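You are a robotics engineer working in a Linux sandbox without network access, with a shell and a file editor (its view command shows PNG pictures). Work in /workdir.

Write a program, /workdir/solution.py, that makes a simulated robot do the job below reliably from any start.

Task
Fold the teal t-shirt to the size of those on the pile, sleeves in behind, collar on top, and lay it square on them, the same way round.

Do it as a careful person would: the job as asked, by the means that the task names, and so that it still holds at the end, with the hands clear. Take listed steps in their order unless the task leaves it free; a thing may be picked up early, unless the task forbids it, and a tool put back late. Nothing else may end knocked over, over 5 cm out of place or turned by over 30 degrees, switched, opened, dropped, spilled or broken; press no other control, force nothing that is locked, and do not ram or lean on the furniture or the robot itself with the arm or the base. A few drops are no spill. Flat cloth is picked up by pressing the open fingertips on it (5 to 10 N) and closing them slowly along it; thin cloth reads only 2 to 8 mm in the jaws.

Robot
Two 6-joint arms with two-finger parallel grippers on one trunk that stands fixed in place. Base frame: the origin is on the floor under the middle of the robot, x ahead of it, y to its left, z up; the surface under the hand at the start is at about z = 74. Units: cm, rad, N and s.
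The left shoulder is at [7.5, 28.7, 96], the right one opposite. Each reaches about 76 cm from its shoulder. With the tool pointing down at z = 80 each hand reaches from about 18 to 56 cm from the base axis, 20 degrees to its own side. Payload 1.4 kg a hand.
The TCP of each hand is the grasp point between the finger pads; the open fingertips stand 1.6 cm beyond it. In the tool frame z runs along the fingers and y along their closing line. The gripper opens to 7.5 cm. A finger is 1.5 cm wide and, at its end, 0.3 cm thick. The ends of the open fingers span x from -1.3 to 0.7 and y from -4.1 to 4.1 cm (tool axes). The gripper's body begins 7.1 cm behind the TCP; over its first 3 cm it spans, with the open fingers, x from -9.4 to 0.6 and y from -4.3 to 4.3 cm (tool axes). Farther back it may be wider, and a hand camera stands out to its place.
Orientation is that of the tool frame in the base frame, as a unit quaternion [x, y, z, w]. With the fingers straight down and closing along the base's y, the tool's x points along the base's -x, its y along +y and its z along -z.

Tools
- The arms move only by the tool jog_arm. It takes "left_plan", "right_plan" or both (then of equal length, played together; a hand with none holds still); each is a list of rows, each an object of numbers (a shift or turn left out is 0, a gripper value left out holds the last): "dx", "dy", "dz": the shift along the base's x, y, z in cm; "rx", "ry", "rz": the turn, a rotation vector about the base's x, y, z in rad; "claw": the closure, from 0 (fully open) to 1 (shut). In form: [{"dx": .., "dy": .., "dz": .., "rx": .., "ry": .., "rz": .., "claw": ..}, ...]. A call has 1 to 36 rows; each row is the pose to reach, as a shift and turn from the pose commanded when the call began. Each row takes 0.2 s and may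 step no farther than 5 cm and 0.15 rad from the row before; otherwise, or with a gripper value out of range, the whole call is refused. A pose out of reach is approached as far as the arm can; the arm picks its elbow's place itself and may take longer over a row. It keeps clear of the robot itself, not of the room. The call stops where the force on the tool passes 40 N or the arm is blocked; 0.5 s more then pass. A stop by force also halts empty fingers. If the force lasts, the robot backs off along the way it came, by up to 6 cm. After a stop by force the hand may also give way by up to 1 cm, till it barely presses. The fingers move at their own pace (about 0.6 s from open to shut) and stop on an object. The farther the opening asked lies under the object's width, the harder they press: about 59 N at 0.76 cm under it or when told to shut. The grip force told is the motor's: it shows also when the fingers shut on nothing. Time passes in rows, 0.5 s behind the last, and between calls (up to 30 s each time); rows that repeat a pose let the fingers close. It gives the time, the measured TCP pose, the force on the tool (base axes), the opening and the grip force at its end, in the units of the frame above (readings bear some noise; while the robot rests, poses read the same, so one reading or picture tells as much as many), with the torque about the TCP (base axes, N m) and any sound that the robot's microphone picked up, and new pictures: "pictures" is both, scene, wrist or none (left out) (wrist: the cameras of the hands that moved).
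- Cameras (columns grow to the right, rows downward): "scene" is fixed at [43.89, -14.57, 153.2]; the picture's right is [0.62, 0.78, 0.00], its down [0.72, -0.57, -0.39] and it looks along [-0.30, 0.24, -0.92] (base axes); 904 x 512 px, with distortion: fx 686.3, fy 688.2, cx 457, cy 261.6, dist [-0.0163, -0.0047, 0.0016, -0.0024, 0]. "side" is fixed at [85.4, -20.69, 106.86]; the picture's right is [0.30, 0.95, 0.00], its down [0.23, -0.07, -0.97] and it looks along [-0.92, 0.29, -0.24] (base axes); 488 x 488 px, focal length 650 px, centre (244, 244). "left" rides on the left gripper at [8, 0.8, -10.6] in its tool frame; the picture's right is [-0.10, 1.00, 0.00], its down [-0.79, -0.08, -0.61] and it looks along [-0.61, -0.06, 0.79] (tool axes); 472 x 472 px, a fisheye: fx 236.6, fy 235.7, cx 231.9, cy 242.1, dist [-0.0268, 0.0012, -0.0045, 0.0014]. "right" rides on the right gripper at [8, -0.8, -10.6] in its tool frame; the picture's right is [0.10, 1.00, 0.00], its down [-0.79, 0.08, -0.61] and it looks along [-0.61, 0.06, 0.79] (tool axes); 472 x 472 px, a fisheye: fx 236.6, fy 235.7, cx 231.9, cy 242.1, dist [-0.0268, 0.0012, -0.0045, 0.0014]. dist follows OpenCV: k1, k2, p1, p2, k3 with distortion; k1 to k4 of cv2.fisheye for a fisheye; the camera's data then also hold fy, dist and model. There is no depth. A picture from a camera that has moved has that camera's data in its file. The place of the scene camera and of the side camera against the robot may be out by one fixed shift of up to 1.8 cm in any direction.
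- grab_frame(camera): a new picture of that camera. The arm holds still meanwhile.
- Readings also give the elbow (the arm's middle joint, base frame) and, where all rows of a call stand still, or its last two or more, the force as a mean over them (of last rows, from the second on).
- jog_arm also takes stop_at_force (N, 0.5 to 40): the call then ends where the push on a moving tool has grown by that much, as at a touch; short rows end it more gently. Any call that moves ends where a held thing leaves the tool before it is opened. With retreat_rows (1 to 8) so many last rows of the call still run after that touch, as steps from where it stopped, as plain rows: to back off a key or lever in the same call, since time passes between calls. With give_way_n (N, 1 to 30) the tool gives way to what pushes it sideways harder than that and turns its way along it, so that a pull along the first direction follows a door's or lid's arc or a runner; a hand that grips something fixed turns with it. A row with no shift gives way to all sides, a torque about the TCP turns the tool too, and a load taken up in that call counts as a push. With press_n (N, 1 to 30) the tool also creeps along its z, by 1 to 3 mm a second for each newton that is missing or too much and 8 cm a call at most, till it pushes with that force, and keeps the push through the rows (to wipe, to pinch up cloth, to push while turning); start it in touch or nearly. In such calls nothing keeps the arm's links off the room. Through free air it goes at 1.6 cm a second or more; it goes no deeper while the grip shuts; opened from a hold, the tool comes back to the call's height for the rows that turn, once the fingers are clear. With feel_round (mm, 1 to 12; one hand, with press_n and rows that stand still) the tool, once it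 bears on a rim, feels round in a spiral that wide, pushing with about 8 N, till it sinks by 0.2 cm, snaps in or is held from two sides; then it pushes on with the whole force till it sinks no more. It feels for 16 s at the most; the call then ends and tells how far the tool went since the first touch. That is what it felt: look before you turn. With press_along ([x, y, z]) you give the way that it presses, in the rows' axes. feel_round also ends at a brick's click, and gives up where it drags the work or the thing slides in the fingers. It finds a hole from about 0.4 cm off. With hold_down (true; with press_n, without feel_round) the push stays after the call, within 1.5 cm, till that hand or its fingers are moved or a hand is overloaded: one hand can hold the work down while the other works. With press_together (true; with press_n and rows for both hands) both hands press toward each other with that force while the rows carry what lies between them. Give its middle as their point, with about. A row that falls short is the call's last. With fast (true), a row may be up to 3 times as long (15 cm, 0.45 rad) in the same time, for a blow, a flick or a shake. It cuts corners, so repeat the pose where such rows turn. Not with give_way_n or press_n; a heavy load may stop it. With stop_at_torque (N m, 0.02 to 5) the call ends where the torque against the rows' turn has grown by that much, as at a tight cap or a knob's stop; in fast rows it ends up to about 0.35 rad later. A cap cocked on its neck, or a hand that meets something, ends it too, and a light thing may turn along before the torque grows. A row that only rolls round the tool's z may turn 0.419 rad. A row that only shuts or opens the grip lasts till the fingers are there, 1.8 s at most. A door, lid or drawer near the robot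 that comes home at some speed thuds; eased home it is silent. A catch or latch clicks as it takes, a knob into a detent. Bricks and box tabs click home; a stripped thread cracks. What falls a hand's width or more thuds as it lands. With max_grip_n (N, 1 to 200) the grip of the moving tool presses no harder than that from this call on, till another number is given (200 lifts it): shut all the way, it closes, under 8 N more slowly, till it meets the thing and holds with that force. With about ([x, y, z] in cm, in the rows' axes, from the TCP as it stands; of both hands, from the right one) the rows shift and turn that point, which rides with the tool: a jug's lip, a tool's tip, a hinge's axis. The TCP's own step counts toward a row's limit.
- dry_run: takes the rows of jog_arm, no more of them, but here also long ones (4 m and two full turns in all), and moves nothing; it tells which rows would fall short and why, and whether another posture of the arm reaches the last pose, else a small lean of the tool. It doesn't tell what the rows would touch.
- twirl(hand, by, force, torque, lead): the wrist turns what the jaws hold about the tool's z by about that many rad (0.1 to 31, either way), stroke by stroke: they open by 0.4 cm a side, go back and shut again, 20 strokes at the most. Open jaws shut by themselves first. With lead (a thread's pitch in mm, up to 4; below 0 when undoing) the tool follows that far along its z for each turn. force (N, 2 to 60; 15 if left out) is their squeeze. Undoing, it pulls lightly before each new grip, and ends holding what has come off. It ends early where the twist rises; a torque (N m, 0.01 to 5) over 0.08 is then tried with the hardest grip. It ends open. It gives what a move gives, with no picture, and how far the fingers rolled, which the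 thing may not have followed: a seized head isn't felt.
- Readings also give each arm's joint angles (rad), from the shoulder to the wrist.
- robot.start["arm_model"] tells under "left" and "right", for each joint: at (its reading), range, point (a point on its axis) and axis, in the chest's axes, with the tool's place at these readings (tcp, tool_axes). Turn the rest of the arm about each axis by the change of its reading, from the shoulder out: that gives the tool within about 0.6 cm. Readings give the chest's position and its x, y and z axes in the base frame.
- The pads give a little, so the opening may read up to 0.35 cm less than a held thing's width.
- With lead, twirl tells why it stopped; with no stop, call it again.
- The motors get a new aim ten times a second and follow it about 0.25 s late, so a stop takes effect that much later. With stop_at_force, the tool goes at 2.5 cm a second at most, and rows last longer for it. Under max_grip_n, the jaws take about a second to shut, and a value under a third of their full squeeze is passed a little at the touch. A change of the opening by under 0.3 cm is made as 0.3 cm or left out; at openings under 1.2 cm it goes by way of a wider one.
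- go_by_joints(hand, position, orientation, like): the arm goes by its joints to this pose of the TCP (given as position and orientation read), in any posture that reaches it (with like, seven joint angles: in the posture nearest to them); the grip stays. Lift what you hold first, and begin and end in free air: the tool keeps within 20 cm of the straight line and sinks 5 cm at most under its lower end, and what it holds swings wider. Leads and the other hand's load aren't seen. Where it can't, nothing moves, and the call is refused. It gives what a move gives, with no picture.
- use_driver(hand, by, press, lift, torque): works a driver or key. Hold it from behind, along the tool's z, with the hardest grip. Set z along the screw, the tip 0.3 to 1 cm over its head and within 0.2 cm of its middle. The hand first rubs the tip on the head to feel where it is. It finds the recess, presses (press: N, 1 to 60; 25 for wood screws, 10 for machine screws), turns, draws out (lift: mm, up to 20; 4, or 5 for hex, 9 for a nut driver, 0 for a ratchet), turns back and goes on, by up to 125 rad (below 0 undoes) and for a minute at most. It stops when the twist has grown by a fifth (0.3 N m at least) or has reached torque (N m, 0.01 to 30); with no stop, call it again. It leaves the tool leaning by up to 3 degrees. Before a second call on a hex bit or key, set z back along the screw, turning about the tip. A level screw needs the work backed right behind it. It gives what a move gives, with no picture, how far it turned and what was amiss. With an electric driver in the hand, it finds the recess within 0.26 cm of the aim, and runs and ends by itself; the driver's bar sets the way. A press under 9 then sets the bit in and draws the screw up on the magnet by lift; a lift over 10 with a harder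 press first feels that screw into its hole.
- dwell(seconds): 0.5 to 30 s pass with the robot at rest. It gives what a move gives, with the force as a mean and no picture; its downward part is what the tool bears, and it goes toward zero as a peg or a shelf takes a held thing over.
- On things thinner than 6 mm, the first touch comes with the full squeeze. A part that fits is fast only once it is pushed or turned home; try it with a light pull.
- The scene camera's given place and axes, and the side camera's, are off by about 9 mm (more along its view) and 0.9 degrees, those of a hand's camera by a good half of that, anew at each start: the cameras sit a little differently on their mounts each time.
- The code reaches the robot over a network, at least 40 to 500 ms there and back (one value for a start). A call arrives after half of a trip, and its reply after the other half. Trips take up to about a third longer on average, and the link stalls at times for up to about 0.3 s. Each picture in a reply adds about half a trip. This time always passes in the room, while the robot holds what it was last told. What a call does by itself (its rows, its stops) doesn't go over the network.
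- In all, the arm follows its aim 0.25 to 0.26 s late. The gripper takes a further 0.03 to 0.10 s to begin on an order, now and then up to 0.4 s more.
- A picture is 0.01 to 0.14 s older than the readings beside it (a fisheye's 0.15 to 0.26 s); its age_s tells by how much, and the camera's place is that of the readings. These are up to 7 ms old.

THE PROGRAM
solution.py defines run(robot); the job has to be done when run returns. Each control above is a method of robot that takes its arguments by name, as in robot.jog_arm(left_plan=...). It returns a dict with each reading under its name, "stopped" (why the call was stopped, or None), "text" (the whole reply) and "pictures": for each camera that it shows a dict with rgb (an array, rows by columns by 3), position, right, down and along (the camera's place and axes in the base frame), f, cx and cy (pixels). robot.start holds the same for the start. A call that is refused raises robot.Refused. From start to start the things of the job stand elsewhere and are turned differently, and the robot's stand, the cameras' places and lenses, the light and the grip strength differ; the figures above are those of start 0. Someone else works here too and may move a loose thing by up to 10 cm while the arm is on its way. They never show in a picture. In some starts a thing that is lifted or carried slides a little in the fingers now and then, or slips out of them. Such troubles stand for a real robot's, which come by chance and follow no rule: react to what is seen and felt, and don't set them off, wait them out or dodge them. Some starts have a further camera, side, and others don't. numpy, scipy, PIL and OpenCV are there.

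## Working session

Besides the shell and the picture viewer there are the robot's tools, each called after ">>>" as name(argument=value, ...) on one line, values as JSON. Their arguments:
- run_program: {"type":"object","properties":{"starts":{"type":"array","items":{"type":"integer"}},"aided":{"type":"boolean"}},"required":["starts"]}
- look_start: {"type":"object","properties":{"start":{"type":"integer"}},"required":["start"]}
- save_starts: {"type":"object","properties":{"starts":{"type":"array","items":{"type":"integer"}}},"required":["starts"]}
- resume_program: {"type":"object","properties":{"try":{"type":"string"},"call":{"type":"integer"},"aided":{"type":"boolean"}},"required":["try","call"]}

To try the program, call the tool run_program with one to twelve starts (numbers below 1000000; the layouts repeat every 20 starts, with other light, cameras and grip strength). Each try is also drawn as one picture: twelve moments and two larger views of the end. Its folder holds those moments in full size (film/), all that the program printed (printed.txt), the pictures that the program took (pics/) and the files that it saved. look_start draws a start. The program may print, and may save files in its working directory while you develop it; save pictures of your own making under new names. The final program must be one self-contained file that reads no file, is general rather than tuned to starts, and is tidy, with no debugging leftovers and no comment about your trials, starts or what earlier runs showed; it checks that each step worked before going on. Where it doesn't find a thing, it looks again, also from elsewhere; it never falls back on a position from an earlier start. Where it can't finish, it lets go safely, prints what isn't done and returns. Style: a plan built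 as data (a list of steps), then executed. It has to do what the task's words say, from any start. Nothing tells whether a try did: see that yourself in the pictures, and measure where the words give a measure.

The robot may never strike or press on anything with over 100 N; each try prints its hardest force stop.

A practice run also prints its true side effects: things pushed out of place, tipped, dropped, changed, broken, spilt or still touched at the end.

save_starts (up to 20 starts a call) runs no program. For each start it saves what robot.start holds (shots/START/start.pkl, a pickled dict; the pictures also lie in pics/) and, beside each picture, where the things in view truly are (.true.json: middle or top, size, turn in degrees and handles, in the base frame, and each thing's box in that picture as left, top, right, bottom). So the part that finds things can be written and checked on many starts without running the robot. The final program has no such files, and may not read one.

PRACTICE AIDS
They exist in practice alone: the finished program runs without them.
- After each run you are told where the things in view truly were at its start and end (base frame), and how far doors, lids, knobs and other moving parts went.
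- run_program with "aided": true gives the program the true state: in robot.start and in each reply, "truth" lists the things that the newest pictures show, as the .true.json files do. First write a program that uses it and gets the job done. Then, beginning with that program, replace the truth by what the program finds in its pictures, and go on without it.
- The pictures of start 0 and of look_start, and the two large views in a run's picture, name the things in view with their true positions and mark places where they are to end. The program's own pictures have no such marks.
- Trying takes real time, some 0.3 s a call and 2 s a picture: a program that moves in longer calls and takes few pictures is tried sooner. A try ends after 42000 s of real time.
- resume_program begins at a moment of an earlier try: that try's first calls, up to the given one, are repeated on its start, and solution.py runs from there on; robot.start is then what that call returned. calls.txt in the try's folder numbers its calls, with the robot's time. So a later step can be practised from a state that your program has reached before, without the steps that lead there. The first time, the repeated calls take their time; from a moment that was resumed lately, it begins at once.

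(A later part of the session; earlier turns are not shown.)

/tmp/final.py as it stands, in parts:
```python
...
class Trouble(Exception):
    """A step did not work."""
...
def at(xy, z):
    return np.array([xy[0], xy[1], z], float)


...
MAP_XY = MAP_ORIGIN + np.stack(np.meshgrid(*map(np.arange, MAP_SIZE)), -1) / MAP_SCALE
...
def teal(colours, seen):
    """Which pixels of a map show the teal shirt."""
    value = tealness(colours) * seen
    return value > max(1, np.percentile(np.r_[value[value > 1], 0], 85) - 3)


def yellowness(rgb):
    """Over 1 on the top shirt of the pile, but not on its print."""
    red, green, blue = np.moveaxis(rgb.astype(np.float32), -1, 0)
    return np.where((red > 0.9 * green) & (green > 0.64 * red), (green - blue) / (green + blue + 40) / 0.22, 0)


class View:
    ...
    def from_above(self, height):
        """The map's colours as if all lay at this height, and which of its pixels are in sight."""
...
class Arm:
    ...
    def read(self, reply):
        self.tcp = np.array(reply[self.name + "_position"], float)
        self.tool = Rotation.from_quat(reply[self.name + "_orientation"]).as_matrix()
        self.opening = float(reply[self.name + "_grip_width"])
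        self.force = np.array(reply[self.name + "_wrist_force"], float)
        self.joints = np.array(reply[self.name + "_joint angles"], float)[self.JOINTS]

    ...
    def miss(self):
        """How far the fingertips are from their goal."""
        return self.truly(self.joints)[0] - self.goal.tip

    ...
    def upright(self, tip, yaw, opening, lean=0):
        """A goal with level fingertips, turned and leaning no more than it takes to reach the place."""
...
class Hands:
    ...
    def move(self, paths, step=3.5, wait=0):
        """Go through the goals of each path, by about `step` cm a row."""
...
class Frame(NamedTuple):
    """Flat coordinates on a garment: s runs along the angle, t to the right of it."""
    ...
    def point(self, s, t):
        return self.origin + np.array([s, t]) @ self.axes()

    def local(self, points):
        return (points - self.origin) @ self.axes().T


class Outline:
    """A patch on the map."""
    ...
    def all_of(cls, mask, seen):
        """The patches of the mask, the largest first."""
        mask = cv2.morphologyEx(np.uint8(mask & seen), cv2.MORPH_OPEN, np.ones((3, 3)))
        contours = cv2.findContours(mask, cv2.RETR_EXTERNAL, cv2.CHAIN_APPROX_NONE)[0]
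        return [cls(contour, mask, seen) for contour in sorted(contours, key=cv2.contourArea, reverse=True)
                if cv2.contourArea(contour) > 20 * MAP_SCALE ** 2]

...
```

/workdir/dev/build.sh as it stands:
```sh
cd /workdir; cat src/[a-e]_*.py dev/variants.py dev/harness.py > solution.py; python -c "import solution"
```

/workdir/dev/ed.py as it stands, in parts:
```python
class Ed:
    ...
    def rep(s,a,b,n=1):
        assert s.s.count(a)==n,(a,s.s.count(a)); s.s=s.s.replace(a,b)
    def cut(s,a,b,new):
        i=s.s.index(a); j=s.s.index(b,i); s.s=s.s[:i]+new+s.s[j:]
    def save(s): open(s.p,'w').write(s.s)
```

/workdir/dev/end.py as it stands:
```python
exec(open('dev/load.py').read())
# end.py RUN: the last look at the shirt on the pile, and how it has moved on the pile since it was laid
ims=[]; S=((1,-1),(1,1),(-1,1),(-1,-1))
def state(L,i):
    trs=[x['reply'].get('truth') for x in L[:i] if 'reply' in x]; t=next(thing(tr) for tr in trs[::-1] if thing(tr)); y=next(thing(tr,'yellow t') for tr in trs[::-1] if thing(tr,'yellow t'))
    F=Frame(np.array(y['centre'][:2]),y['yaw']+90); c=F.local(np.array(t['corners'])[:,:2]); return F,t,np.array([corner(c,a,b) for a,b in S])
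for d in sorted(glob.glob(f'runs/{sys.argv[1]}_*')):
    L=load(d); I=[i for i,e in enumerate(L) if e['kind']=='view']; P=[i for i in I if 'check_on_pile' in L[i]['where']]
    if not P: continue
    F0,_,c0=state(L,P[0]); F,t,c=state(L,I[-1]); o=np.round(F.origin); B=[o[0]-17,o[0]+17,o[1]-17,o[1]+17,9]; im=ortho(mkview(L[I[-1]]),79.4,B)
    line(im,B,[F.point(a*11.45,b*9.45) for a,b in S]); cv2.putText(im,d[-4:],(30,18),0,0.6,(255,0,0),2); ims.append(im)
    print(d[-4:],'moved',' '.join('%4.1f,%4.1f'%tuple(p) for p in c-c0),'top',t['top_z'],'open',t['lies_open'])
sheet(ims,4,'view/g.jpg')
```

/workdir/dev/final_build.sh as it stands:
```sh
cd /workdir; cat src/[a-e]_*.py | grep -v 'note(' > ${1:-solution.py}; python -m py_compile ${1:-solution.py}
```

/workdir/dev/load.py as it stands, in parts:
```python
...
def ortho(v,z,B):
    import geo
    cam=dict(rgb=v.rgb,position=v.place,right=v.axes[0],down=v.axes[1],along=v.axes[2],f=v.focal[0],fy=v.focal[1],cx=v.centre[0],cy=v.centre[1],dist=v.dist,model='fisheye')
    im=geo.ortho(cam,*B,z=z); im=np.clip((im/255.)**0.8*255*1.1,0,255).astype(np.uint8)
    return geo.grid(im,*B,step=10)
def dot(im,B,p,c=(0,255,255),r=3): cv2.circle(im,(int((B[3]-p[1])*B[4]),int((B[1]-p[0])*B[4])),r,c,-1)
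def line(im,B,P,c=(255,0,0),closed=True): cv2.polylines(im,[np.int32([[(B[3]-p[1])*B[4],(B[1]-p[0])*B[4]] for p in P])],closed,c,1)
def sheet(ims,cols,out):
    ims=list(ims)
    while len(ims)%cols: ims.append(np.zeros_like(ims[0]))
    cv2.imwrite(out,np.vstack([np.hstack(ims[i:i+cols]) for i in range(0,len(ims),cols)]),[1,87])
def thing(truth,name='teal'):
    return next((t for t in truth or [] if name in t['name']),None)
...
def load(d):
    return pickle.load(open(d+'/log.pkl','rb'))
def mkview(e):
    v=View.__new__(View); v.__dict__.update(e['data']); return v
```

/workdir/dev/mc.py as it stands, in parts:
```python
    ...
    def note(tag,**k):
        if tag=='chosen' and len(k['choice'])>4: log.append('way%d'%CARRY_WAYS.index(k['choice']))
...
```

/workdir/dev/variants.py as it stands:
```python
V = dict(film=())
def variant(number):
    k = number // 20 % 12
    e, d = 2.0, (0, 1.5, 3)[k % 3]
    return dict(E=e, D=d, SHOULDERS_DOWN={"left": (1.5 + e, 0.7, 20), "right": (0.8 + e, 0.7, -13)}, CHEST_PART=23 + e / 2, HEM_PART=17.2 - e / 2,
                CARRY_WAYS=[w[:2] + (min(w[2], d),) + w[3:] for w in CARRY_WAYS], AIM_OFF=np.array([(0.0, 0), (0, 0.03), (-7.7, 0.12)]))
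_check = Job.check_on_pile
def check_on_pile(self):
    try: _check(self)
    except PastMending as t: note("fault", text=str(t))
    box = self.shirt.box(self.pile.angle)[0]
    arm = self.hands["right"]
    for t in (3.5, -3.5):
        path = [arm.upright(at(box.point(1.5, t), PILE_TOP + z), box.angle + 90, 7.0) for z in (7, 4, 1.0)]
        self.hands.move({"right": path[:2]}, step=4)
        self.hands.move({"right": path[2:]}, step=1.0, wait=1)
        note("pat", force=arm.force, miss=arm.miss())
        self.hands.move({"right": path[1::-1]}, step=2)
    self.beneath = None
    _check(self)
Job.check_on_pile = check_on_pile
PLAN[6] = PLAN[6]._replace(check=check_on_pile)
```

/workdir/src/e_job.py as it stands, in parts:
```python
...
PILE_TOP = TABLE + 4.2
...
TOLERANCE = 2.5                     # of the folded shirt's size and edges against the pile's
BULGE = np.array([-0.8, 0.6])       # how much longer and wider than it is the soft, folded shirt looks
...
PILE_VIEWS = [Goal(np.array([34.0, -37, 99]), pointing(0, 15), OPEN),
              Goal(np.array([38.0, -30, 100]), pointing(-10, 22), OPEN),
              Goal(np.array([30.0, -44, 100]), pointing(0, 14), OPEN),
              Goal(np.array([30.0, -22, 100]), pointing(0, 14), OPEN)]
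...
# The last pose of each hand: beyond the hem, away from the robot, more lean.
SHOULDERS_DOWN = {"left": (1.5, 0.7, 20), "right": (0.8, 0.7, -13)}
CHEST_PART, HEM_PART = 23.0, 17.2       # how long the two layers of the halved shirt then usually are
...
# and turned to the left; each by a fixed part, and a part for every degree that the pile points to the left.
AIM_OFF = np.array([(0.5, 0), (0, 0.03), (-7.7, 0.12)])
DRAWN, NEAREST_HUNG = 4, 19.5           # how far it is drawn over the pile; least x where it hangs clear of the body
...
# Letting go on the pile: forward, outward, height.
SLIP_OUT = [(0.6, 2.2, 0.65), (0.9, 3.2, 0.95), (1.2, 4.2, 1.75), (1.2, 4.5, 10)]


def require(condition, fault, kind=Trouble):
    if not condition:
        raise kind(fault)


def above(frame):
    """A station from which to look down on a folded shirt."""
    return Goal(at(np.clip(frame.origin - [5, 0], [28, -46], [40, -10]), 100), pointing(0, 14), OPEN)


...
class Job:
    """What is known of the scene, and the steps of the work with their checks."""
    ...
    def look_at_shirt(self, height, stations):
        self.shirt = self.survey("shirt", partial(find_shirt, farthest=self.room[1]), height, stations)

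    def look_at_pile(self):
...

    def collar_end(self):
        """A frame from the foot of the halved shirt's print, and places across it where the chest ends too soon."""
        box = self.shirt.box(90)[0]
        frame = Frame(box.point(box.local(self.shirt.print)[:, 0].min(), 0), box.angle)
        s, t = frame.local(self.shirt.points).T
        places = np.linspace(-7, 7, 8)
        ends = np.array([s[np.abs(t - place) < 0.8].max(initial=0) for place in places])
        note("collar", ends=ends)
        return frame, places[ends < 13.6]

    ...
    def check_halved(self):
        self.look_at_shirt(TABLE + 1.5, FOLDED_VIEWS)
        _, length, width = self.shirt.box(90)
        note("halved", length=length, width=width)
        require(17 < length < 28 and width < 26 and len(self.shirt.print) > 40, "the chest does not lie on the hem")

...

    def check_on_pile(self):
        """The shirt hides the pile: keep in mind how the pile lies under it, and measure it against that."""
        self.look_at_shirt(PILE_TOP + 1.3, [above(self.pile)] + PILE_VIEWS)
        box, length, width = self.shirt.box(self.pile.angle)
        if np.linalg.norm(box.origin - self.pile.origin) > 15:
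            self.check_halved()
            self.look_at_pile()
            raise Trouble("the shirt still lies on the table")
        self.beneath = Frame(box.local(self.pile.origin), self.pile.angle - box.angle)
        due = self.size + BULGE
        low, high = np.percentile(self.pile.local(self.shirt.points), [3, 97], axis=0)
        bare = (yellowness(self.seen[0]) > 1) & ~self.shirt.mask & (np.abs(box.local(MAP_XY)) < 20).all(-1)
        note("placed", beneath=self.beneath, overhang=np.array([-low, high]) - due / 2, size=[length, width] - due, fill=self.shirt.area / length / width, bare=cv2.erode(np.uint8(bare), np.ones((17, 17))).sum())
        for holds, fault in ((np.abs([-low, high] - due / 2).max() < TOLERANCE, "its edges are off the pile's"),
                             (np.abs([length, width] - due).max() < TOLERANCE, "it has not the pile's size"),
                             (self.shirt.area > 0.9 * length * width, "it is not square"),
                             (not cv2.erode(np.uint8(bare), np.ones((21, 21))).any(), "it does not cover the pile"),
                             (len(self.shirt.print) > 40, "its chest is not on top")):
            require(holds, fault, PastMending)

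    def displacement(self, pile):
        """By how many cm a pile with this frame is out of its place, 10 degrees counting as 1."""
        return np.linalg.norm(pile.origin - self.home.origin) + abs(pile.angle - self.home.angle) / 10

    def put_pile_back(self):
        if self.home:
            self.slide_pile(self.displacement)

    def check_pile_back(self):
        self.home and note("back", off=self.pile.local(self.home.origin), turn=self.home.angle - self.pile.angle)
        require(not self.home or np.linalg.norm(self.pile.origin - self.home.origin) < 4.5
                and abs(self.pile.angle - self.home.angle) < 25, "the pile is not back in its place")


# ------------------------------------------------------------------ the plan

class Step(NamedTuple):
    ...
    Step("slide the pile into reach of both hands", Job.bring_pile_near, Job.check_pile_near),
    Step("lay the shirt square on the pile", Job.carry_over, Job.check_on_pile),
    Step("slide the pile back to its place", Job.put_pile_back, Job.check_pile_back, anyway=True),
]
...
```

```bash
cd /workdir; grep -h "# pat" runs/048_*/log.txt | cut -c1-120 | head -24; cat > /tmp/e1.py <<'E'
exec(open('dev/ed.py').read()); e=Ed('src/e_job.py')
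e.rep('''SHOULDERS_DOWN = {"left": (1.5, 0.7, 20), "right": (0.8, 0.7, -13)}''','''SHOULDERS_DOWN = {"left": (1.1, 0.7, 20), "right": (0.4, 0.7, -13)}''')
e.rep('''AIM_OFF = np.array([(0.5, 0),''','''AIM_OFF = np.array([(0.15, 0),''')
e.rep('''SLIP_OUT = [(0.6, 2.2, 0.65), (0.9, 3.2, 0.95), (1.2, 4.2, 1.75), (1.2, 4.5, 10)]
''','''SLIP_OUT = [(0.6, 2.2, 0.65), (0.9, 3.2, 0.95), (1.2, 4.2, 1.75), (1.2, 4.5, 10)]
# Patting it there: the places in its frame; the fingertips' heights over the pile.
PATS, PAT_HEIGHTS = [(1.5, 3.5), (1.5, -3.5)], (7, 4, 1)
''')
e.rep('''    def collar_end(self):
        """A frame from the foot of the halved shirt's print, and places across it where the chest ends too soon."""
        box = self.shirt.box(90)[0]
''','''    def collar_end(self, angle=90, least=13.6):
        """A frame from the foot of the halved shirt's print, and places across it where the chest ends too soon."""
        box = self.shirt.box(angle)[0]
''')
e.rep('places[ends < 13.6]','places[ends < least]')
e.cut('''    def check_on_pile(self):''','''    def displacement(self''','''    def check_on_pile(self):
        """The shirt hides the pile: keep in mind how the pile lies under it."""
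        self.look_at_shirt(PILE_TOP + 1.3, [above(self.pile)] + PILE_VIEWS)
        box = self.shirt.box(self.pile.angle)[0]
        if np.linalg.norm(box.origin - self.pile.origin) > 15:
            self.check_halved()
            self.look_at_pile()
            raise Trouble("the shirt still lies on the table")
        self.beneath = Frame(box.local(self.pile.origin), self.pile.angle - box.angle)

    def pat_flat(self):
        """Press down the arch that the chest makes as it is laid down."""
        arm, box = self.hands["right"], self.shirt.box(self.pile.angle)[0]
        for spot in PATS:
            high, low, down = (arm.upright(at(box.point(*spot), PILE_TOP + z), box.angle + 90, 7) for z in PAT_HEIGHTS)
            self.hands.move({"right": [high, low]}, step=4)
            self.hands.move({"right": [down]}, step=1, wait=1)
            note("pat", force=arm.force, miss=arm.miss())
            self.hands.move({"right": [low, high]}, step=2)

    def check_neat(self):
        self.check_on_pile()
        box, length, width = self.shirt.box(self.pile.angle)
        due = self.size + BULGE
        low, high = np.percentile(self.pile.local(self.shirt.points), [3, 97], axis=0)
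        bare = (yellowness(self.seen[0]) > 1) & ~self.shirt.mask & (np.abs(box.local(MAP_XY)) < 20).all(-1)
        note("placed", beneath=self.beneath, overhang=np.array([-low, high]) - due / 2, size=[length, width] - due, fill=self.shirt.area / length / width, bare=cv2.erode(np.uint8(bare), np.ones((17, 17))).sum())
        for holds, fault in ((np.abs([-low, high] - due / 2).max() < TOLERANCE, "its edges are off the pile's"),
                             (np.abs([length, width] - due).max() < TOLERANCE, "it has not the pile's size"),
                             (self.shirt.area > 0.9 * length * width, "it is not square"),
                             (not cv2.erode(np.uint8(bare), np.ones((21, 21))).any(), "it does not cover the pile"),
                             (len(self.shirt.print) > 40, "its chest is not on top")):
            require(holds, fault, PastMending)
        require(len(self.collar_end(box.angle, 11.8)[1]) <= 4, "its collar has rolled under", PastMending)

''')
e.rep('''    Step("lay the shirt square on the pile", Job.carry_over, Job.check_on_pile),
''','''    Step("lay the shirt on the pile", Job.carry_over, Job.check_on_pile),
    Step("have it lie smooth and square there", Job.pat_flat, Job.check_neat),
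''')
e.save()
E
python /tmp/e1.py; printf 'V = dict(film=())\ndef variant(number): return {}\n' > dev/variants.py; sh dev/build.sh; timeout 500 python dev/fake.py 4 10 2>&1 | tail -5; sh dev/final_build.sh /tmp/final.py; awk 'length>120' /tmp/final.py; mkdir -p old/src049; cp src/*.py old/src049/
```

```text
  # pat {'force': [-0.3, 0.5, 5.1], 'miss': [-0.26, -0.01, 0.05]}
  # pat {'force': [-0.7, 0.1, 5.3], 'miss': [-0.19, -0.13, -0.1]}
  # pat {'force': [0.3, 1.1, 9.3], 'miss': [-0.36, -0.2, 0.32]}
  # pat {'force': [-0.1, -0.1, 3.9], 'miss': [-0.38, -0.13, 0.05]}
  # pat {'force': [0.3, 0.0, 7.5], 'miss': [0.08, 0.15, 0.11]}
  # pat {'force': [-1.8, 0.0, 4.3], 'miss': [-0.09, 0.28, -0.23]}
  # pat {'force': [-0.6, 0.1, 5.1], 'miss': [-0.31, -0.19, 0.28]}
  # pat {'force': [-0.2, 0.5, 5.0], 'miss': [-0.34, -0.18, 0.46]}
  # pat {'force': [-0.7, 2.0, 3.6], 'miss': [0.07, -0.11, 0.38]}
  # pat {'force': [-0.8, 0.1, 1.9], 'miss': [-0.08, 0.1, 0.34]}
  # pat {'force': [-0.1, 0.2, 6.3], 'miss': [-0.22, -0.21, 0.47]}
  # pat {'force': [-0.5, -0.3, 4.1], 'miss': [-0.2, -0.09, 0.19]}
  # pat {'force': [-0.1, -0.1, 3.2], 'miss': [0.38, 0.03, 0.29]}
  # pat {'force': [0.6, 1.2, 1.7], 'miss': [0.36, 0.26, 0.29]}
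  # pat {'force': [0.4, 0.8, 2.2], 'miss': [0.19, -0.06, 0.31]}
  # pat {'force': [0.6, 0.2, 3.2], 'miss': [0.2, 0.13, 0.31]}
  # pat {'force': [-1.3, -0.1, 5.2], 'miss': [-0.15, -0.09, 0.29]}
  # pat {'force': [0.3, 0.7, 2.8], 'miss': [-0.3, -0.06, 0.13]}
  # pat {'force': [-1.3, 0.3, 3.5], 'miss': [-0.05, -0.23, 0.24]}
  # pat {'force': [-0.5, 1.4, 3.6], 'miss': [-0.01, -0.06, 0.08]}
  # pat {'force': [0.4, 0.0, 2.1], 'miss': [0.24, 0.08, 0.39]}
  # pat {'force': [-0.2, 0.2, 2.2], 'miss': [0.15, 0.3, 0.42]}
  # pat {'force': [0.1, 0.7, 3.4], 'miss': [0.44, -0.12, 0.65]}
  # pat {'force': [-0.6, 0.6, 3.4], 'miss': [0.09, 0.03, 0.6]}
Not done: have it lie smooth and square there (it has not the pile's size).
.0, 0.0]}
```

```bash
cd /workdir; sed -i 's/have it lie smooth and square there/leave it smooth and square there/' src/e_job.py; cp src/*.py old/src049/; sh dev/build.sh
```

```text
(no output)
```

>>> run_program(starts=[8880,8901,8922,8944,8966,8987,9008,9029,9050,9072,9093,9114], aided=true)

```text
start 8880: the program ran to its end; ended at 162 s after 83 calls; force stops 0; side effects: none; picture: runs/049_start8880/film.png
truly, at the start (base frame, cm): teal t-shirt middle [39.4, 2.7, 75.2], its own corners (two of the hem, then the upper outer ends) [[42.2, 21.0, 75.1], [38.6, 17.2, 74.2], [52.2, 10.7, 74.9], [43.3, -6.2, 74.6]], the middle of its top edge [45.2, -14.0, 74.2], 47% lying open; folded yellow t-shirt middle [45.3, -38.8, 77.1], turned -102.0 degrees; folded white t-shirt middle [45.1, -38.8, 75.0], turned -104.0 degrees
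truly, at the end (base frame, cm): teal t-shirt middle [45.0, -37.0, 79.5], its own corners (two of the hem, then the upper outer ends) [[52.8, -31.6, 79.6], [48.6, -40.8, 79.0], [50.6, -34.0, 79.1], [45.8, -37.9, 79.6]], the middle of its top edge [56.8, -40.1, 78.2], 30% lying open; folded yellow t-shirt middle [45.2, -37.1, 77.1], turned -104.0 degrees; folded white t-shirt middle [45.0, -37.6, 75.0], turned -104.0 degrees; wooden cruet stand middle [73.6, -34.0, 75.3], turned 90.0 degrees
The shirt lies folded on the pile.

start 8901: the program ran to its end; ended at 169 s after 80 calls; force stops 0; side effects: none; picture: runs/049_start8901/film.png
truly, at the start (base frame, cm): teal t-shirt middle [35.4, 1.2, 75.2], its own corners (two of the hem, then the upper outer ends) [[38.2, 19.5, 75.1], [34.6, 15.7, 74.2], [48.2, 9.2, 74.9], [39.3, -7.7, 74.6]], the middle of its top edge [41.2, -15.5, 74.2], 47% lying open; folded yellow t-shirt middle [37.7, -45.8, 77.1], turned -79.0 degrees; folded white t-shirt middle [37.7, -44.8, 75.0], turned -81.0 degrees
truly, at the end (base frame, cm): teal t-shirt middle [37.1, -44.6, 79.4], its own corners (two of the hem, then the upper outer ends) [[41.5, -39.1, 79.1], [41.6, -45.3, 79.0], [44.3, -41.8, 78.3], [39.9, -45.9, 79.6]], the middle of its top edge [49.3, -43.9, 78.3], 30% lying open; folded yellow t-shirt middle [38.1, -44.7, 77.1], turned -84.0 degrees; folded white t-shirt middle [38.2, -44.3, 75.0], turned -85.0 degrees
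The shirt lies folded on the pile.

start 8922: the program ran to its end; ended at 185 s after 83 calls; force stops 0; side effects: none; picture: runs/049_start8922/film.png
truly, at the start (base frame, cm): teal t-shirt middle [46.5, -1.5, 75.2], its own corners (two of the hem, then the upper outer ends) [[50.9, 16.5, 75.1], [46.9, 13.0, 74.2], [59.9, 5.4, 74.8], [49.7, -10.7, 74.6]], the middle of its top edge [50.9, -18.7, 74.2], 47% lying open; folded yellow t-shirt middle [42.2, -40.6, 77.1], turned -84.0 degrees; folded white t-shirt middle [42.2, -39.9, 75.0], turned -87.0 degrees
truly, at the end (base frame, cm): teal t-shirt middle [40.7, -39.2, 79.5], its own corners (two of the hem, then the upper outer ends) [[46.0, -33.8, 79.0], [47.3, -42.2, 79.0], [43.6, -36.3, 78.7], [41.8, -40.0, 79.3]], the middle of its top edge [52.6, -38.6, 78.3], 30% lying open; folded yellow t-shirt middle [42.1, -39.1, 77.1], turned -85.0 degrees; folded white t-shirt middle [42.3, -38.7, 75.0], turned -85.0 degrees
The shirt lies folded on the pile.

start 8944: the program ran to its end; ended at 174 s after 83 calls; force stops 0; side effects: none; picture: runs/049_start8944/film.png
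truly, at the start (base frame, cm): teal t-shirt middle [39.6, -1.8, 75.2], its own corners (two of the hem, then the upper outer ends) [[47.1, 15.1, 75.1], [42.6, 12.4, 74.2], [54.1, 2.6, 74.8], [41.0, -11.5, 74.6]], the middle of its top edge [40.8, -19.5, 74.2], 47% lying open; folded yellow t-shirt middle [38.6, -40.8, 77.1], turned -78.0 degrees; folded white t-shirt middle [38.5, -39.9, 75.0], turned -80.0 degrees
truly, at the end (base frame, cm): teal t-shirt middle [36.7, -39.7, 79.4], its own corners (two of the hem, then the upper outer ends) [[41.2, -33.1, 79.1], [42.1, -42.0, 79.0], [40.4, -35.2, 78.7], [39.2, -40.2, 79.2]], the middle of its top edge [48.8, -37.3, 78.3], 31% lying open; folded yellow t-shirt middle [38.3, -39.8, 77.1], turned -81.0 degrees; folded white t-shirt middle [38.3, -39.3, 75.0], turned -82.0 degrees
The shirt lies folded on the pile.

start 8966: the program ran to its end; ended at 182 s after 106 calls; force stops 0; side effects: none; picture: runs/049_start8966/film.png
truly, at the start (base frame, cm): teal t-shirt middle [33.9, -9.5, 75.2], its own corners (two of the hem, then the upper outer ends) [[41.1, 7.6, 75.1], [36.7, 4.7, 74.2], [48.3, -4.8, 74.8], [35.5, -19.1, 74.6]], the middle of its top edge [35.5, -27.2, 74.2], 47% lying open; folded yellow t-shirt middle [44.9, -46.7, 77.1], turned -95.0 degrees; folded white t-shirt middle [44.7, -46.8, 75.0], turned -98.0 degrees
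truly, at the end (base frame, cm): teal t-shirt middle [43.5, -44.3, 79.4], its own corners (two of the hem, then the upper outer ends) [[50.5, -38.9, 79.6], [49.2, -48.9, 79.1], [48.2, -40.2, 79.4], [45.3, -45.2, 79.1]], the middle of its top edge [55.7, -46.7, 78.3], 31% lying open; folded yellow t-shirt middle [44.9, -46.1, 77.1], turned -91.0 degrees; folded white t-shirt middle [44.7, -45.7, 75.0], turned -94.0 degrees; wooden cruet stand middle [73.6, -44.0, 75.3], turned 90.0 degrees
While trying to lay the shirt on the pile: the shirt is not where it was seen.
The shirt lies folded on the pile.

start 8987: the program ran to its end; ended at 167 s after 84 calls; force stops 0; side effects: none; picture: runs/049_start8987/film.png
truly, at the start (base frame, cm): teal t-shirt middle [30.7, -2.2, 75.2], its own corners (two of the hem, then the upper outer ends) [[36.2, 15.5, 75.1], [32.0, 12.3, 74.2], [44.5, 3.9, 74.9], [33.3, -11.6, 74.6]], the middle of its top edge [34.0, -19.6, 74.2], 47% lying open; folded yellow t-shirt middle [32.5, -40.8, 77.1], turned -71.0 degrees; folded white t-shirt middle [32.3, -40.3, 75.0], turned -74.0 degrees; checked napkin middle [68.9, -0.5, 75.3], its own corners [[83.1, 14.2, 74.0], [57.3, 17.0, 74.0], [58.0, -17.0, 74.0], [74.2, -18.6, 74.0]], 65% lying open
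truly, at the end (base frame, cm): teal t-shirt middle [32.4, -41.3, 79.5], its own corners (two of the hem, then the upper outer ends) [[36.3, -35.3, 78.9], [38.0, -44.1, 78.9], [38.5, -46.3, 79.3], [34.6, -41.5, 78.8]], the middle of its top edge [43.2, -38.8, 78.3], 30% lying open; folded yellow t-shirt middle [33.0, -40.1, 77.1], turned -74.0 degrees; folded white t-shirt middle [32.8, -40.0, 75.0], turned -74.0 degrees; bread basket middle [69.0, 34.0, 76.0], turned 90.0 degrees
The shirt lies folded on the pile.

start 9008: the program ran to its end; ended at 194 s after 88 calls; force stops 0; side effects: none; picture: runs/049_start9008/film.png
truly, at the start (base frame, cm): teal t-shirt middle [42.7, -8.5, 75.2], its own corners (two of the hem, then the upper outer ends) [[49.6, 8.7, 75.1], [45.2, 5.8, 74.2], [57.0, -3.6, 74.8], [44.5, -18.1, 74.6]], the middle of its top edge [44.6, -26.1, 74.2], 47% lying open; folded yellow t-shirt middle [38.4, -49.8, 77.1], turned -105.0 degrees; folded white t-shirt middle [38.2, -49.6, 75.0], turned -107.0 degrees
truly, at the end (base frame, cm): teal t-shirt middle [38.1, -48.7, 79.5], its own corners (two of the hem, then the upper outer ends) [[44.8, -46.5, 79.3], [42.9, -51.8, 79.1], [43.4, -46.6, 79.1], [39.5, -50.0, 80.0]], the middle of its top edge [49.5, -52.0, 78.3], 29% lying open; folded yellow t-shirt middle [39.0, -48.8, 77.1], turned -107.0 degrees; folded white t-shirt middle [38.7, -48.9, 75.0], turned -107.0 degrees
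The shirt lies folded on the pile.

start 9029: the program ran to its end; ended at 184 s after 88 calls; force stops 0; side effects: none; picture: runs/049_start9029/film.png
truly, at the start (base frame, cm): teal t-shirt middle [42.6, 7.1, 75.2], its own corners (two of the hem, then the upper outer ends) [[46.1, 25.3, 75.1], [42.3, 21.6, 74.2], [55.7, 14.7, 74.8], [46.2, -2.0, 74.6]], the middle of its top edge [47.8, -9.9, 74.2], 47% lying open; folded yellow t-shirt middle [47.8, -35.4, 77.1], turned -77.0 degrees; folded white t-shirt middle [47.7, -34.5, 75.0], turned -79.0 degrees
truly, at the end (base frame, cm): teal t-shirt middle [46.7, -34.7, 79.5], its own corners (two of the hem, then the upper outer ends) [[51.1, -27.8, 79.4], [51.7, -35.4, 79.4], [52.1, -30.4, 78.7], [48.4, -35.1, 80.1]], the middle of its top edge [58.3, -31.6, 78.5], 30% lying open; folded yellow t-shirt middle [47.7, -34.3, 77.1], turned -78.0 degrees; folded white t-shirt middle [47.6, -33.8, 75.0], turned -79.0 degrees; wooden cruet stand middle [73.6, -29.0, 75.3], turned 90.0 degrees
The shirt lies folded on the pile.

start 9050: the program ran to its end; ended at 153 s after 80 calls; force stops 0; side effects: none; picture: runs/049_start9050/film.png
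truly, at the start (base frame, cm): teal t-shirt middle [33.3, 0.1, 75.2], its own corners (two of the hem, then the upper outer ends) [[39.2, 17.7, 75.1], [34.9, 14.5, 74.2], [47.3, 5.9, 74.8], [35.7, -9.4, 74.6]], the middle of its top edge [36.2, -17.4, 74.2], 48% lying open; folded yellow t-shirt middle [45.3, -40.6, 77.1], turned -74.0 degrees; folded white t-shirt middle [45.2, -39.9, 75.0], turned -76.0 degrees
truly, at the end (base frame, cm): teal t-shirt middle [43.8, -40.4, 79.5], its own corners (two of the hem, then the upper outer ends) [[47.6, -33.9, 79.1], [49.1, -41.7, 79.0], [47.8, -37.3, 78.7], [46.5, -41.9, 80.4]], the middle of its top edge [56.0, -37.8, 78.3], 29% lying open; folded yellow t-shirt middle [45.1, -39.4, 77.1], turned -72.0 degrees; folded white t-shirt middle [45.0, -39.2, 75.0], turned -73.0 degrees; wooden cruet stand middle [73.6, -39.0, 75.3], turned 90.0 degrees
The shirt lies folded on the pile.

start 9072: the program ran to its end; ended at 165 s after 90 calls; force stops 0; side effects: none; picture: runs/049_start9072/film.png
truly, at the start (base frame, cm): teal t-shirt middle [30.5, -2.2, 75.2], its own corners (two of the hem, then the upper outer ends) [[37.9, 14.8, 75.1], [33.4, 12.0, 74.2], [44.9, 2.4, 74.9], [32.0, -11.8, 74.6]], the middle of its top edge [31.9, -19.9, 74.2], 47% lying open; folded yellow t-shirt middle [38.1, -39.6, 77.1], turned -104.0 degrees; folded white t-shirt middle [38.0, -39.4, 75.0], turned -106.0 degrees
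truly, at the end (base frame, cm): teal t-shirt middle [37.9, -38.5, 79.4], its own corners (two of the hem, then the upper outer ends) [[46.1, -35.9, 79.4], [42.6, -43.2, 79.1], [42.6, -36.3, 78.9], [39.8, -39.6, 79.2]], the middle of its top edge [48.8, -42.3, 78.3], 30% lying open; folded yellow t-shirt middle [38.3, -38.3, 77.1], turned -106.0 degrees; folded white t-shirt middle [38.1, -38.6, 75.0], turned -106.0 degrees
The shirt lies folded on the pile.

start 9093: the program ran to its end; ended at 187 s after 85 calls; force stops 0; side effects: none; picture: runs/049_start9093/film.png
truly, at the start (base frame, cm): teal t-shirt middle [47.9, -3.9, 75.2], its own corners (two of the hem, then the upper outer ends) [[57.4, 12.0, 75.1], [52.6, 9.8, 74.2], [62.8, -1.2, 74.9], [48.2, -13.7, 74.6]], the middle of its top edge [47.0, -21.6, 74.2], 47% lying open; folded yellow t-shirt middle [45.6, -40.3, 77.1], turned -91.0 degrees; folded white t-shirt middle [45.4, -40.1, 75.0], turned -93.0 degrees
truly, at the end (base frame, cm): teal t-shirt middle [44.4, -39.5, 79.5], its own corners (two of the hem, then the upper outer ends) [[50.6, -34.0, 78.9], [48.9, -40.9, 79.0], [48.8, -39.4, 79.2], [45.3, -39.0, 78.7]], the middle of its top edge [57.0, -40.9, 78.3], 31% lying open; folded yellow t-shirt middle [46.0, -39.1, 77.1], turned -95.0 degrees; folded white t-shirt middle [45.7, -39.2, 75.0], turned -95.0 degrees
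The shirt lies folded on the pile.

start 9114: the program ran to its end; ended at 177 s after 83 calls; force stops 0; side effects: none; picture: runs/049_start9114/film.png
truly, at the start (base frame, cm): teal t-shirt middle [31.9, 2.0, 75.2], its own corners (two of the hem, then the upper outer ends) [[37.0, 19.8, 75.1], [33.0, 16.5, 74.2], [45.6, 8.4, 74.8], [34.7, -7.4, 74.6]], the middle of its top edge [35.5, -15.3, 74.2], 47% lying open; folded yellow t-shirt middle [42.6, -34.1, 77.1], turned -68.0 degrees; folded white t-shirt middle [42.4, -33.8, 75.0], turned -71.0 degrees
truly, at the end (base frame, cm): teal t-shirt middle [41.7, -33.2, 79.5], its own corners (two of the hem, then the upper outer ends) [[47.6, -27.1, 78.7], [48.5, -35.1, 79.0], [45.6, -30.1, 78.7], [41.8, -31.7, 79.7]], the middle of its top edge [52.8, -29.8, 78.3], 30% lying open; folded yellow t-shirt middle [42.2, -32.7, 77.1], turned -75.0 degrees; folded white t-shirt middle [42.1, -32.4, 75.0], turned -75.0 degrees; wooden cruet stand middle [68.6, -29.0, 75.3], turned 90.0 degrees
The shirt lies folded on the pile.
```

```bash
cd /workdir; python dev/lt.py 049; python dev/ql.py 049 | tail -16; sed -i "s/'check_on_pile' in L\[i\]\['where'\]/'check_neat' in L[i]['where']/" dev/end.py; python dev/end.py 049; grep -E "slip|trouble|halved|chosen|dry" runs/049_start8966/log.txt | cut -c1-200 | tail -14
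```

```text
  run     n  len0  hang neck1 shld1 hemL1 hemR1 neck2 shld2 hemL2 hemR2  span  lImg  back front    h1    h2   ang    px
   49    12  23.0  15.4  22.3  21.6  16.7  15.7  21.1  20.5  15.1  14.3  22.4  21.9   1.3  -0.5   3.7   3.9  14.7  40.1
sd            0.4   0.1   0.7   0.4   0.4   0.5   0.5   0.5   0.6   0.6   0.8   0.5   0.5   0.4   0.3   0.2   6.9   3.8
min          22.2  15.2  21.2  21.0  16.1  14.9  20.2  19.7  14.5  13.6  21.0  21.0   0.6  -1.2   3.2   3.5   3.0  31.5
max          23.6  15.7  23.3  22.3  17.6  16.5  21.8  21.6  16.3  15.2  23.8  22.9   2.0   0.4   4.2   4.2  24.0  45.0
8901    3.5  0.92  21.4  18.4   3.1   3.4   4.4   2.0  -0.4   0.4  -0.0  -0.2   0.2   4.0  20.4  19.8   0.3 |   7.0  35.6  23.2
8922    2.8  0.92  21.0  19.3   2.4   2.8   4.7   2.4  -1.0   0.4  -0.0   0.1   3.5   4.6  20.2  18.9   1.2 |  15.0  40.5  22.5
8944    3.3  0.95  21.2  19.1   1.3   3.7   4.0   2.4  -0.9  -1.0  -0.5  -0.5   3.0   1.9  20.5  19.3  -1.3 |   4.0  37.4  23.2
8966    5.4  0.95  17.3  18.7   1.3   3.1  -0.1  33.2   0.3 -40.4   6.4 -30.3 -15.0 -23.2  17.4  20.6  -2.6 |  21.0  42.4  23.0
8987    4.5  0.94  21.0  19.5   2.0   3.3   5.1   1.8  -1.2   1.6   0.2   0.6   3.1   0.6  19.9  18.3  -0.1 |   3.0  31.5  23.6
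9008    3.1  0.93  20.8  19.2   2.9   3.5   4.1   2.5  -0.6   0.1   0.2   0.3   6.0   6.7  20.7  18.7   0.4 |  12.0  39.3  22.2
9029    5.0  0.94  21.4  19.4   2.5   4.1   4.1   1.3  -0.6  -0.3   0.1   0.3   0.3   0.5  20.7  18.9   0.1 |  24.0  44.7  23.2
9050    3.2  0.81  21.2  17.9  11.1   3.7   4.5   1.7  -0.8   1.6  -0.1   0.6   2.6   3.7  21.3  15.9  -0.6 |  21.0  41.1  23.3
9072    3.2  0.93  20.3  20.2   3.3   3.0   3.9   2.8  -0.5   0.8   0.9  -0.3  -1.6  -1.5  20.5  18.6  -1.7 |  11.0  39.0  22.7
9093    3.1  0.93  22.0  19.6   1.9   3.0   4.9   3.2  -0.5   0.9  -0.7   0.2   3.1   6.8  19.7  20.1   0.9 |  20.0  44.3  23.5
9114    4.0  0.95  20.6  19.4   2.0   4.9   4.1   2.2  -0.5  -0.1   0.4   0.0   5.0   2.5  19.6  20.6  -1.1 |  18.0  40.9  22.7
mean    3.7   0.9  20.7  19.2   3.0   3.4   4.0   4.8  -0.5  -3.0   0.6  -2.4   1.1   0.7  20.1  19.1  -0.4
sd      0.8   0.0   1.1   0.6   2.5   0.6   1.3   8.6   0.4  11.3   1.8   8.4   5.2   7.6   0.9   1.2   1.1
ang                                                     0.5                                                
px                                                      0.6                                                
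len0                                                                                                       
8880 moved  0.2, 0.5  0.1, 0.1 -0.1,-0.1  0.1,-0.1 top 82.2 open 0.3
8901 moved -0.1,-0.1  0.1,-0.1  0.1, 0.1 -0.2, 0.1 top 81.8 open 0.3
8922 moved -0.2,-0.2  0.1,-0.2  0.0, 0.1 -0.2, 0.3 top 82.2 open 0.3
8944 moved  0.2, 0.2  0.0, 0.1 -0.0, 0.2 -0.1, 0.2 top 82.0 open 0.31
8966 moved  0.1, 0.3 -0.0, 0.1 -0.0,-0.0 -0.1, 0.0 top 82.1 open 0.31
8987 moved -0.2,-0.2  0.1,-0.1  0.0, 0.1 -0.1, 0.0 top 82.3 open 0.3
9008 moved  0.1, 0.1  0.2,-0.2  0.0, 0.1 -0.1, 0.1 top 81.8 open 0.29
9029 moved  0.1, 0.1  0.1,-0.1  0.1, 0.0 -0.1, 0.0 top 82.3 open 0.3
9050 moved  0.0, 0.0  0.0,-0.0 -0.1,-0.1 -0.1,-0.0 top 82.1 open 0.29
9072 moved -0.1,-0.1  0.0, 0.0 -0.1, 0.1 -0.1, 0.1 top 81.7 open 0.3
9093 moved -0.2,-0.5  0.1,-0.1  0.1, 0.1 -0.1, 0.2 top 82.3 open 0.31
9114 moved -0.1, 0.1 -0.1, 0.1 -0.1, 0.1 -0.0, 0.1 top 81.8 open 0.3
  # slip {'name': 'right', 'slip': [0.44, 6.0, -1.4], 'doubt': 0.25, 'goal': [44.47, 5.16, 74.6]}
  # trouble {'text': 'solution.py", line 1225, in fault_in\n    action(job)\n    ~~~~~~^^^^^\n  File "solution.py", line 1149, in carry_over\n    self.handle(paths, TABLE + 1.5, [(3, 3)] * 4)\n    ~~~
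73 jog_arm check_on_pile/check_halved/look_at_shirt/survey/move/jog t=119.0 real=1864 stop=None | l n=6 p=[33.2, 35.98, 94.64] F=[2.1, -0.4, 0.4] w=7.47 g=0.2 | r n=6 p=[31.29, -0.19, 100.14] F=[-2.2,
74 grab_frame check_on_pile/check_halved/look_at_shirt/survey/view t=None real=1865 stop=None
  # halved {'length': 23.09, 'width': 20.67}
  # trouble {'text': 'Traceback (most recent call last):\n  File "solution.py", line 1225, in fault_in\n    action(job)\n    ~~~~~~^^^^^\n  File "solution.py", line 1158, in check_on_pile\n    raise T
78 dry_run carry_over/first_possible/can_do t=None real=1878 stop=None
  # dry {'text': 'every row is in reach'}
  # chosen {'choice': [0, 0, -82, 29, 0.4, [-160, 28], [-15, 24]]}
  # slip {'name': 'left', 'slip': [-0.07, -0.9, -0.17], 'doubt': 0.05, 'goal': [29.73, 4.02, 74.6]}
  # slip {'name': 'right', 'slip': [1.16, -1.34, -1.5], 'doubt': 0.36, 'goal': [44.48, 5.37, 74.6]}
102 dry_run put_pile_back/slide_pile/first_possible/can_do t=None real=3009 stop=None
  # dry {'text': 'every row is in reach'}
  # chosen {'choice': [[[44.29, -46.34], -1.41], 4, 3.0]}
```

View /workdir/view/g.jpg

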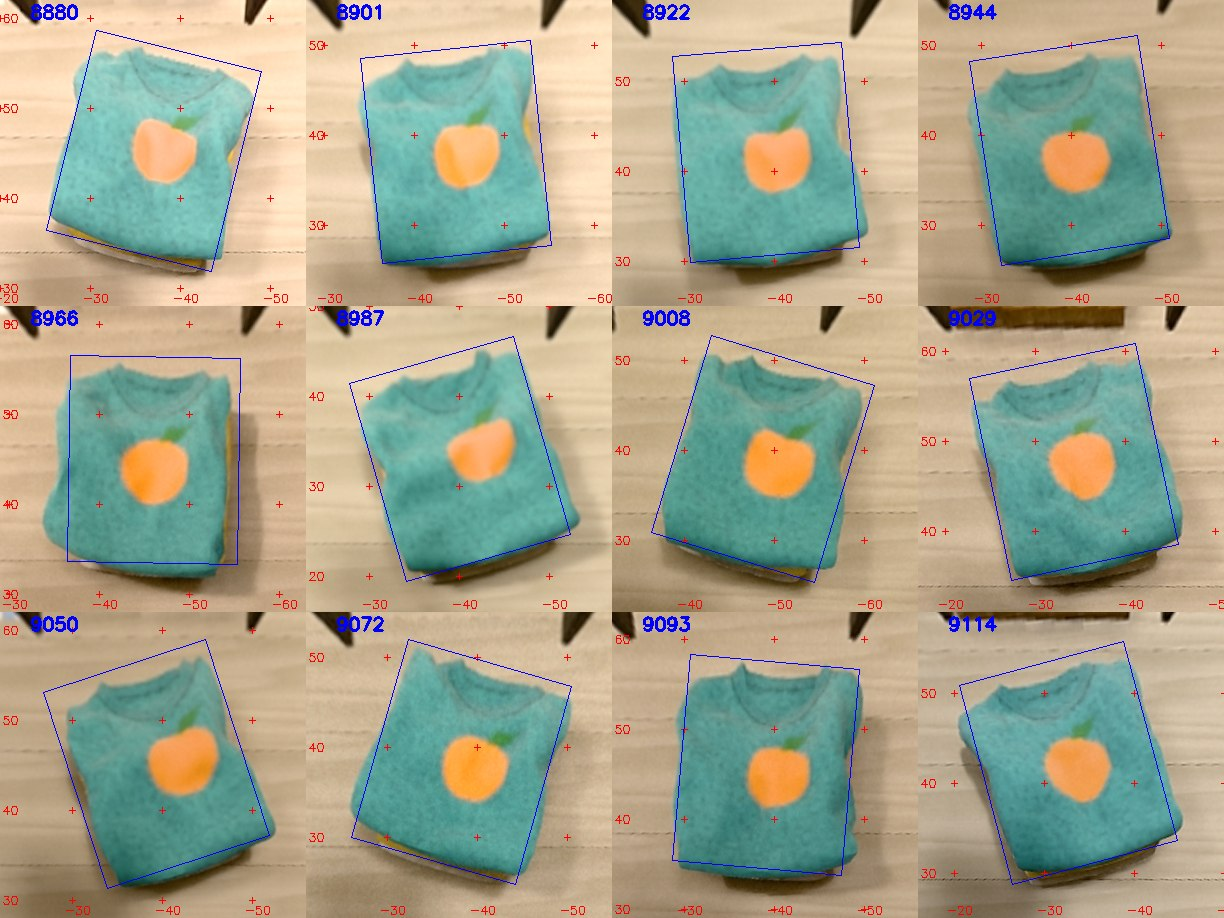

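```bash
cd /workdir; cat > /tmp/s.py <<'E'
exec(open('dev/load.py').read())
L=load('runs/049_start8966'); ims=[]
for i,e in enumerate(L):
    if e['kind']=='view' and ('carry' in e['where'] or 'check_halved' in e['where']):
        v=mkview(e); t=next(thing(x['reply'].get('truth')) for x in L[:i][::-1] if 'reply' in x and thing(x['reply'].get('truth')))
        print(e['where'],e['name'],np.degrees(e['errors']),v.place)
        B=[18,54,-20,20,10]; im=ortho(v,75.5,B); line(im,B,np.array(t['corners'])[:,:2])
        col,seen=v.from_above(75.5)
        for p in Outline.all_of(teal(col,seen),seen):
            for q in p.edge[::2]: dot(im,B,q,(0,0,255),1)
        ims.append(np.vstack([im,cv2.resize(v.rgb[...,::-1],(400,400))]))
sheet(ims[-6:],3,'view/g.jpg')
E
python /tmp/s.py; grep -E "slip" runs/049_start8966/log.txt | cut -c1-200
```

```text
check_halved/look_at_shirt/survey/view right [-0.1  1.5  0.7  2.  -0.  -0.2] [ 21.4  -2.9 109.4]
carry_over/handle/aim_at/view left [-0.1 -0.5  1.1  3.  -0.5 -0. ] [25.2 16.2 87.6]
carry_over/handle/aim_at/view right [-0.1  1.4  0.7  2.2  0.  -0.1] [43.2 -7.  89.1]
check_on_pile/check_halved/look_at_shirt/survey/view right [-0.1  1.4  0.6  2.2 -0.  -0.1] [ 21.4  -2.3 108.6]
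carry_over/handle/aim_at/view left [-0.1 -0.5  1.1  2.9 -0.5  0. ] [25.  15.6 87.8]
carry_over/handle/aim_at/view right [-0.1  1.4  0.6  2.2 -0.  -0.1] [43.9 -6.6 89.1]
  # slip {'name': 'left', 'slip': [0.08, -0.88, 0.18], 'doubt': 0.0, 'goal': [40.24, 4.75, 74.2]}
  # slip {'name': 'right', 'slip': [-0.17, 0.5, -0.03], 'doubt': 0.0, 'goal': [26.58, -29.43, 74.2]}
  # slip {'name': 'left', 'slip': [0.57, -0.65, 0.13], 'doubt': 0.0, 'goal': [51.45, 23.74, 74.2]}
  # slip {'name': 'right', 'slip': [0.66, -0.27, 0.01], 'doubt': 0.0, 'goal': [60.73, -4.77, 74.2]}
  # slip {'name': 'left', 'slip': [-0.18, -0.05, -0.03], 'doubt': 0.05, 'goal': [27.05, -13.65, 74.3]}
  # slip {'name': 'right', 'slip': [0.12, 0.59, 0.51], 'doubt': 0.0, 'goal': [43.95, -14.65, 74.3]}
  # slip {'name': 'left', 'slip': [0.33, -1.21, -0.43], 'doubt': 0.05, 'goal': [29.75, 4.33, 74.6]}
  # slip {'name': 'right', 'slip': [0.44, 6.0, -1.4], 'doubt': 0.25, 'goal': [44.47, 5.16, 74.6]}
  # trouble {'text': 'solution.py", line 1225, in fault_in\n    action(job)\n    ~~~~~~^^^^^\n  File "solution.py", line 1149, in carry_over\n    self.handle(paths, TABLE + 1.5, [(3, 3)] * 4)\n    ~~~
  # slip {'name': 'left', 'slip': [-0.07, -0.9, -0.17], 'doubt': 0.05, 'goal': [29.73, 4.02, 74.6]}
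  # slip {'name': 'right', 'slip': [1.16, -1.34, -1.5], 'doubt': 0.36, 'goal': [44.48, 5.37, 74.6]}
```

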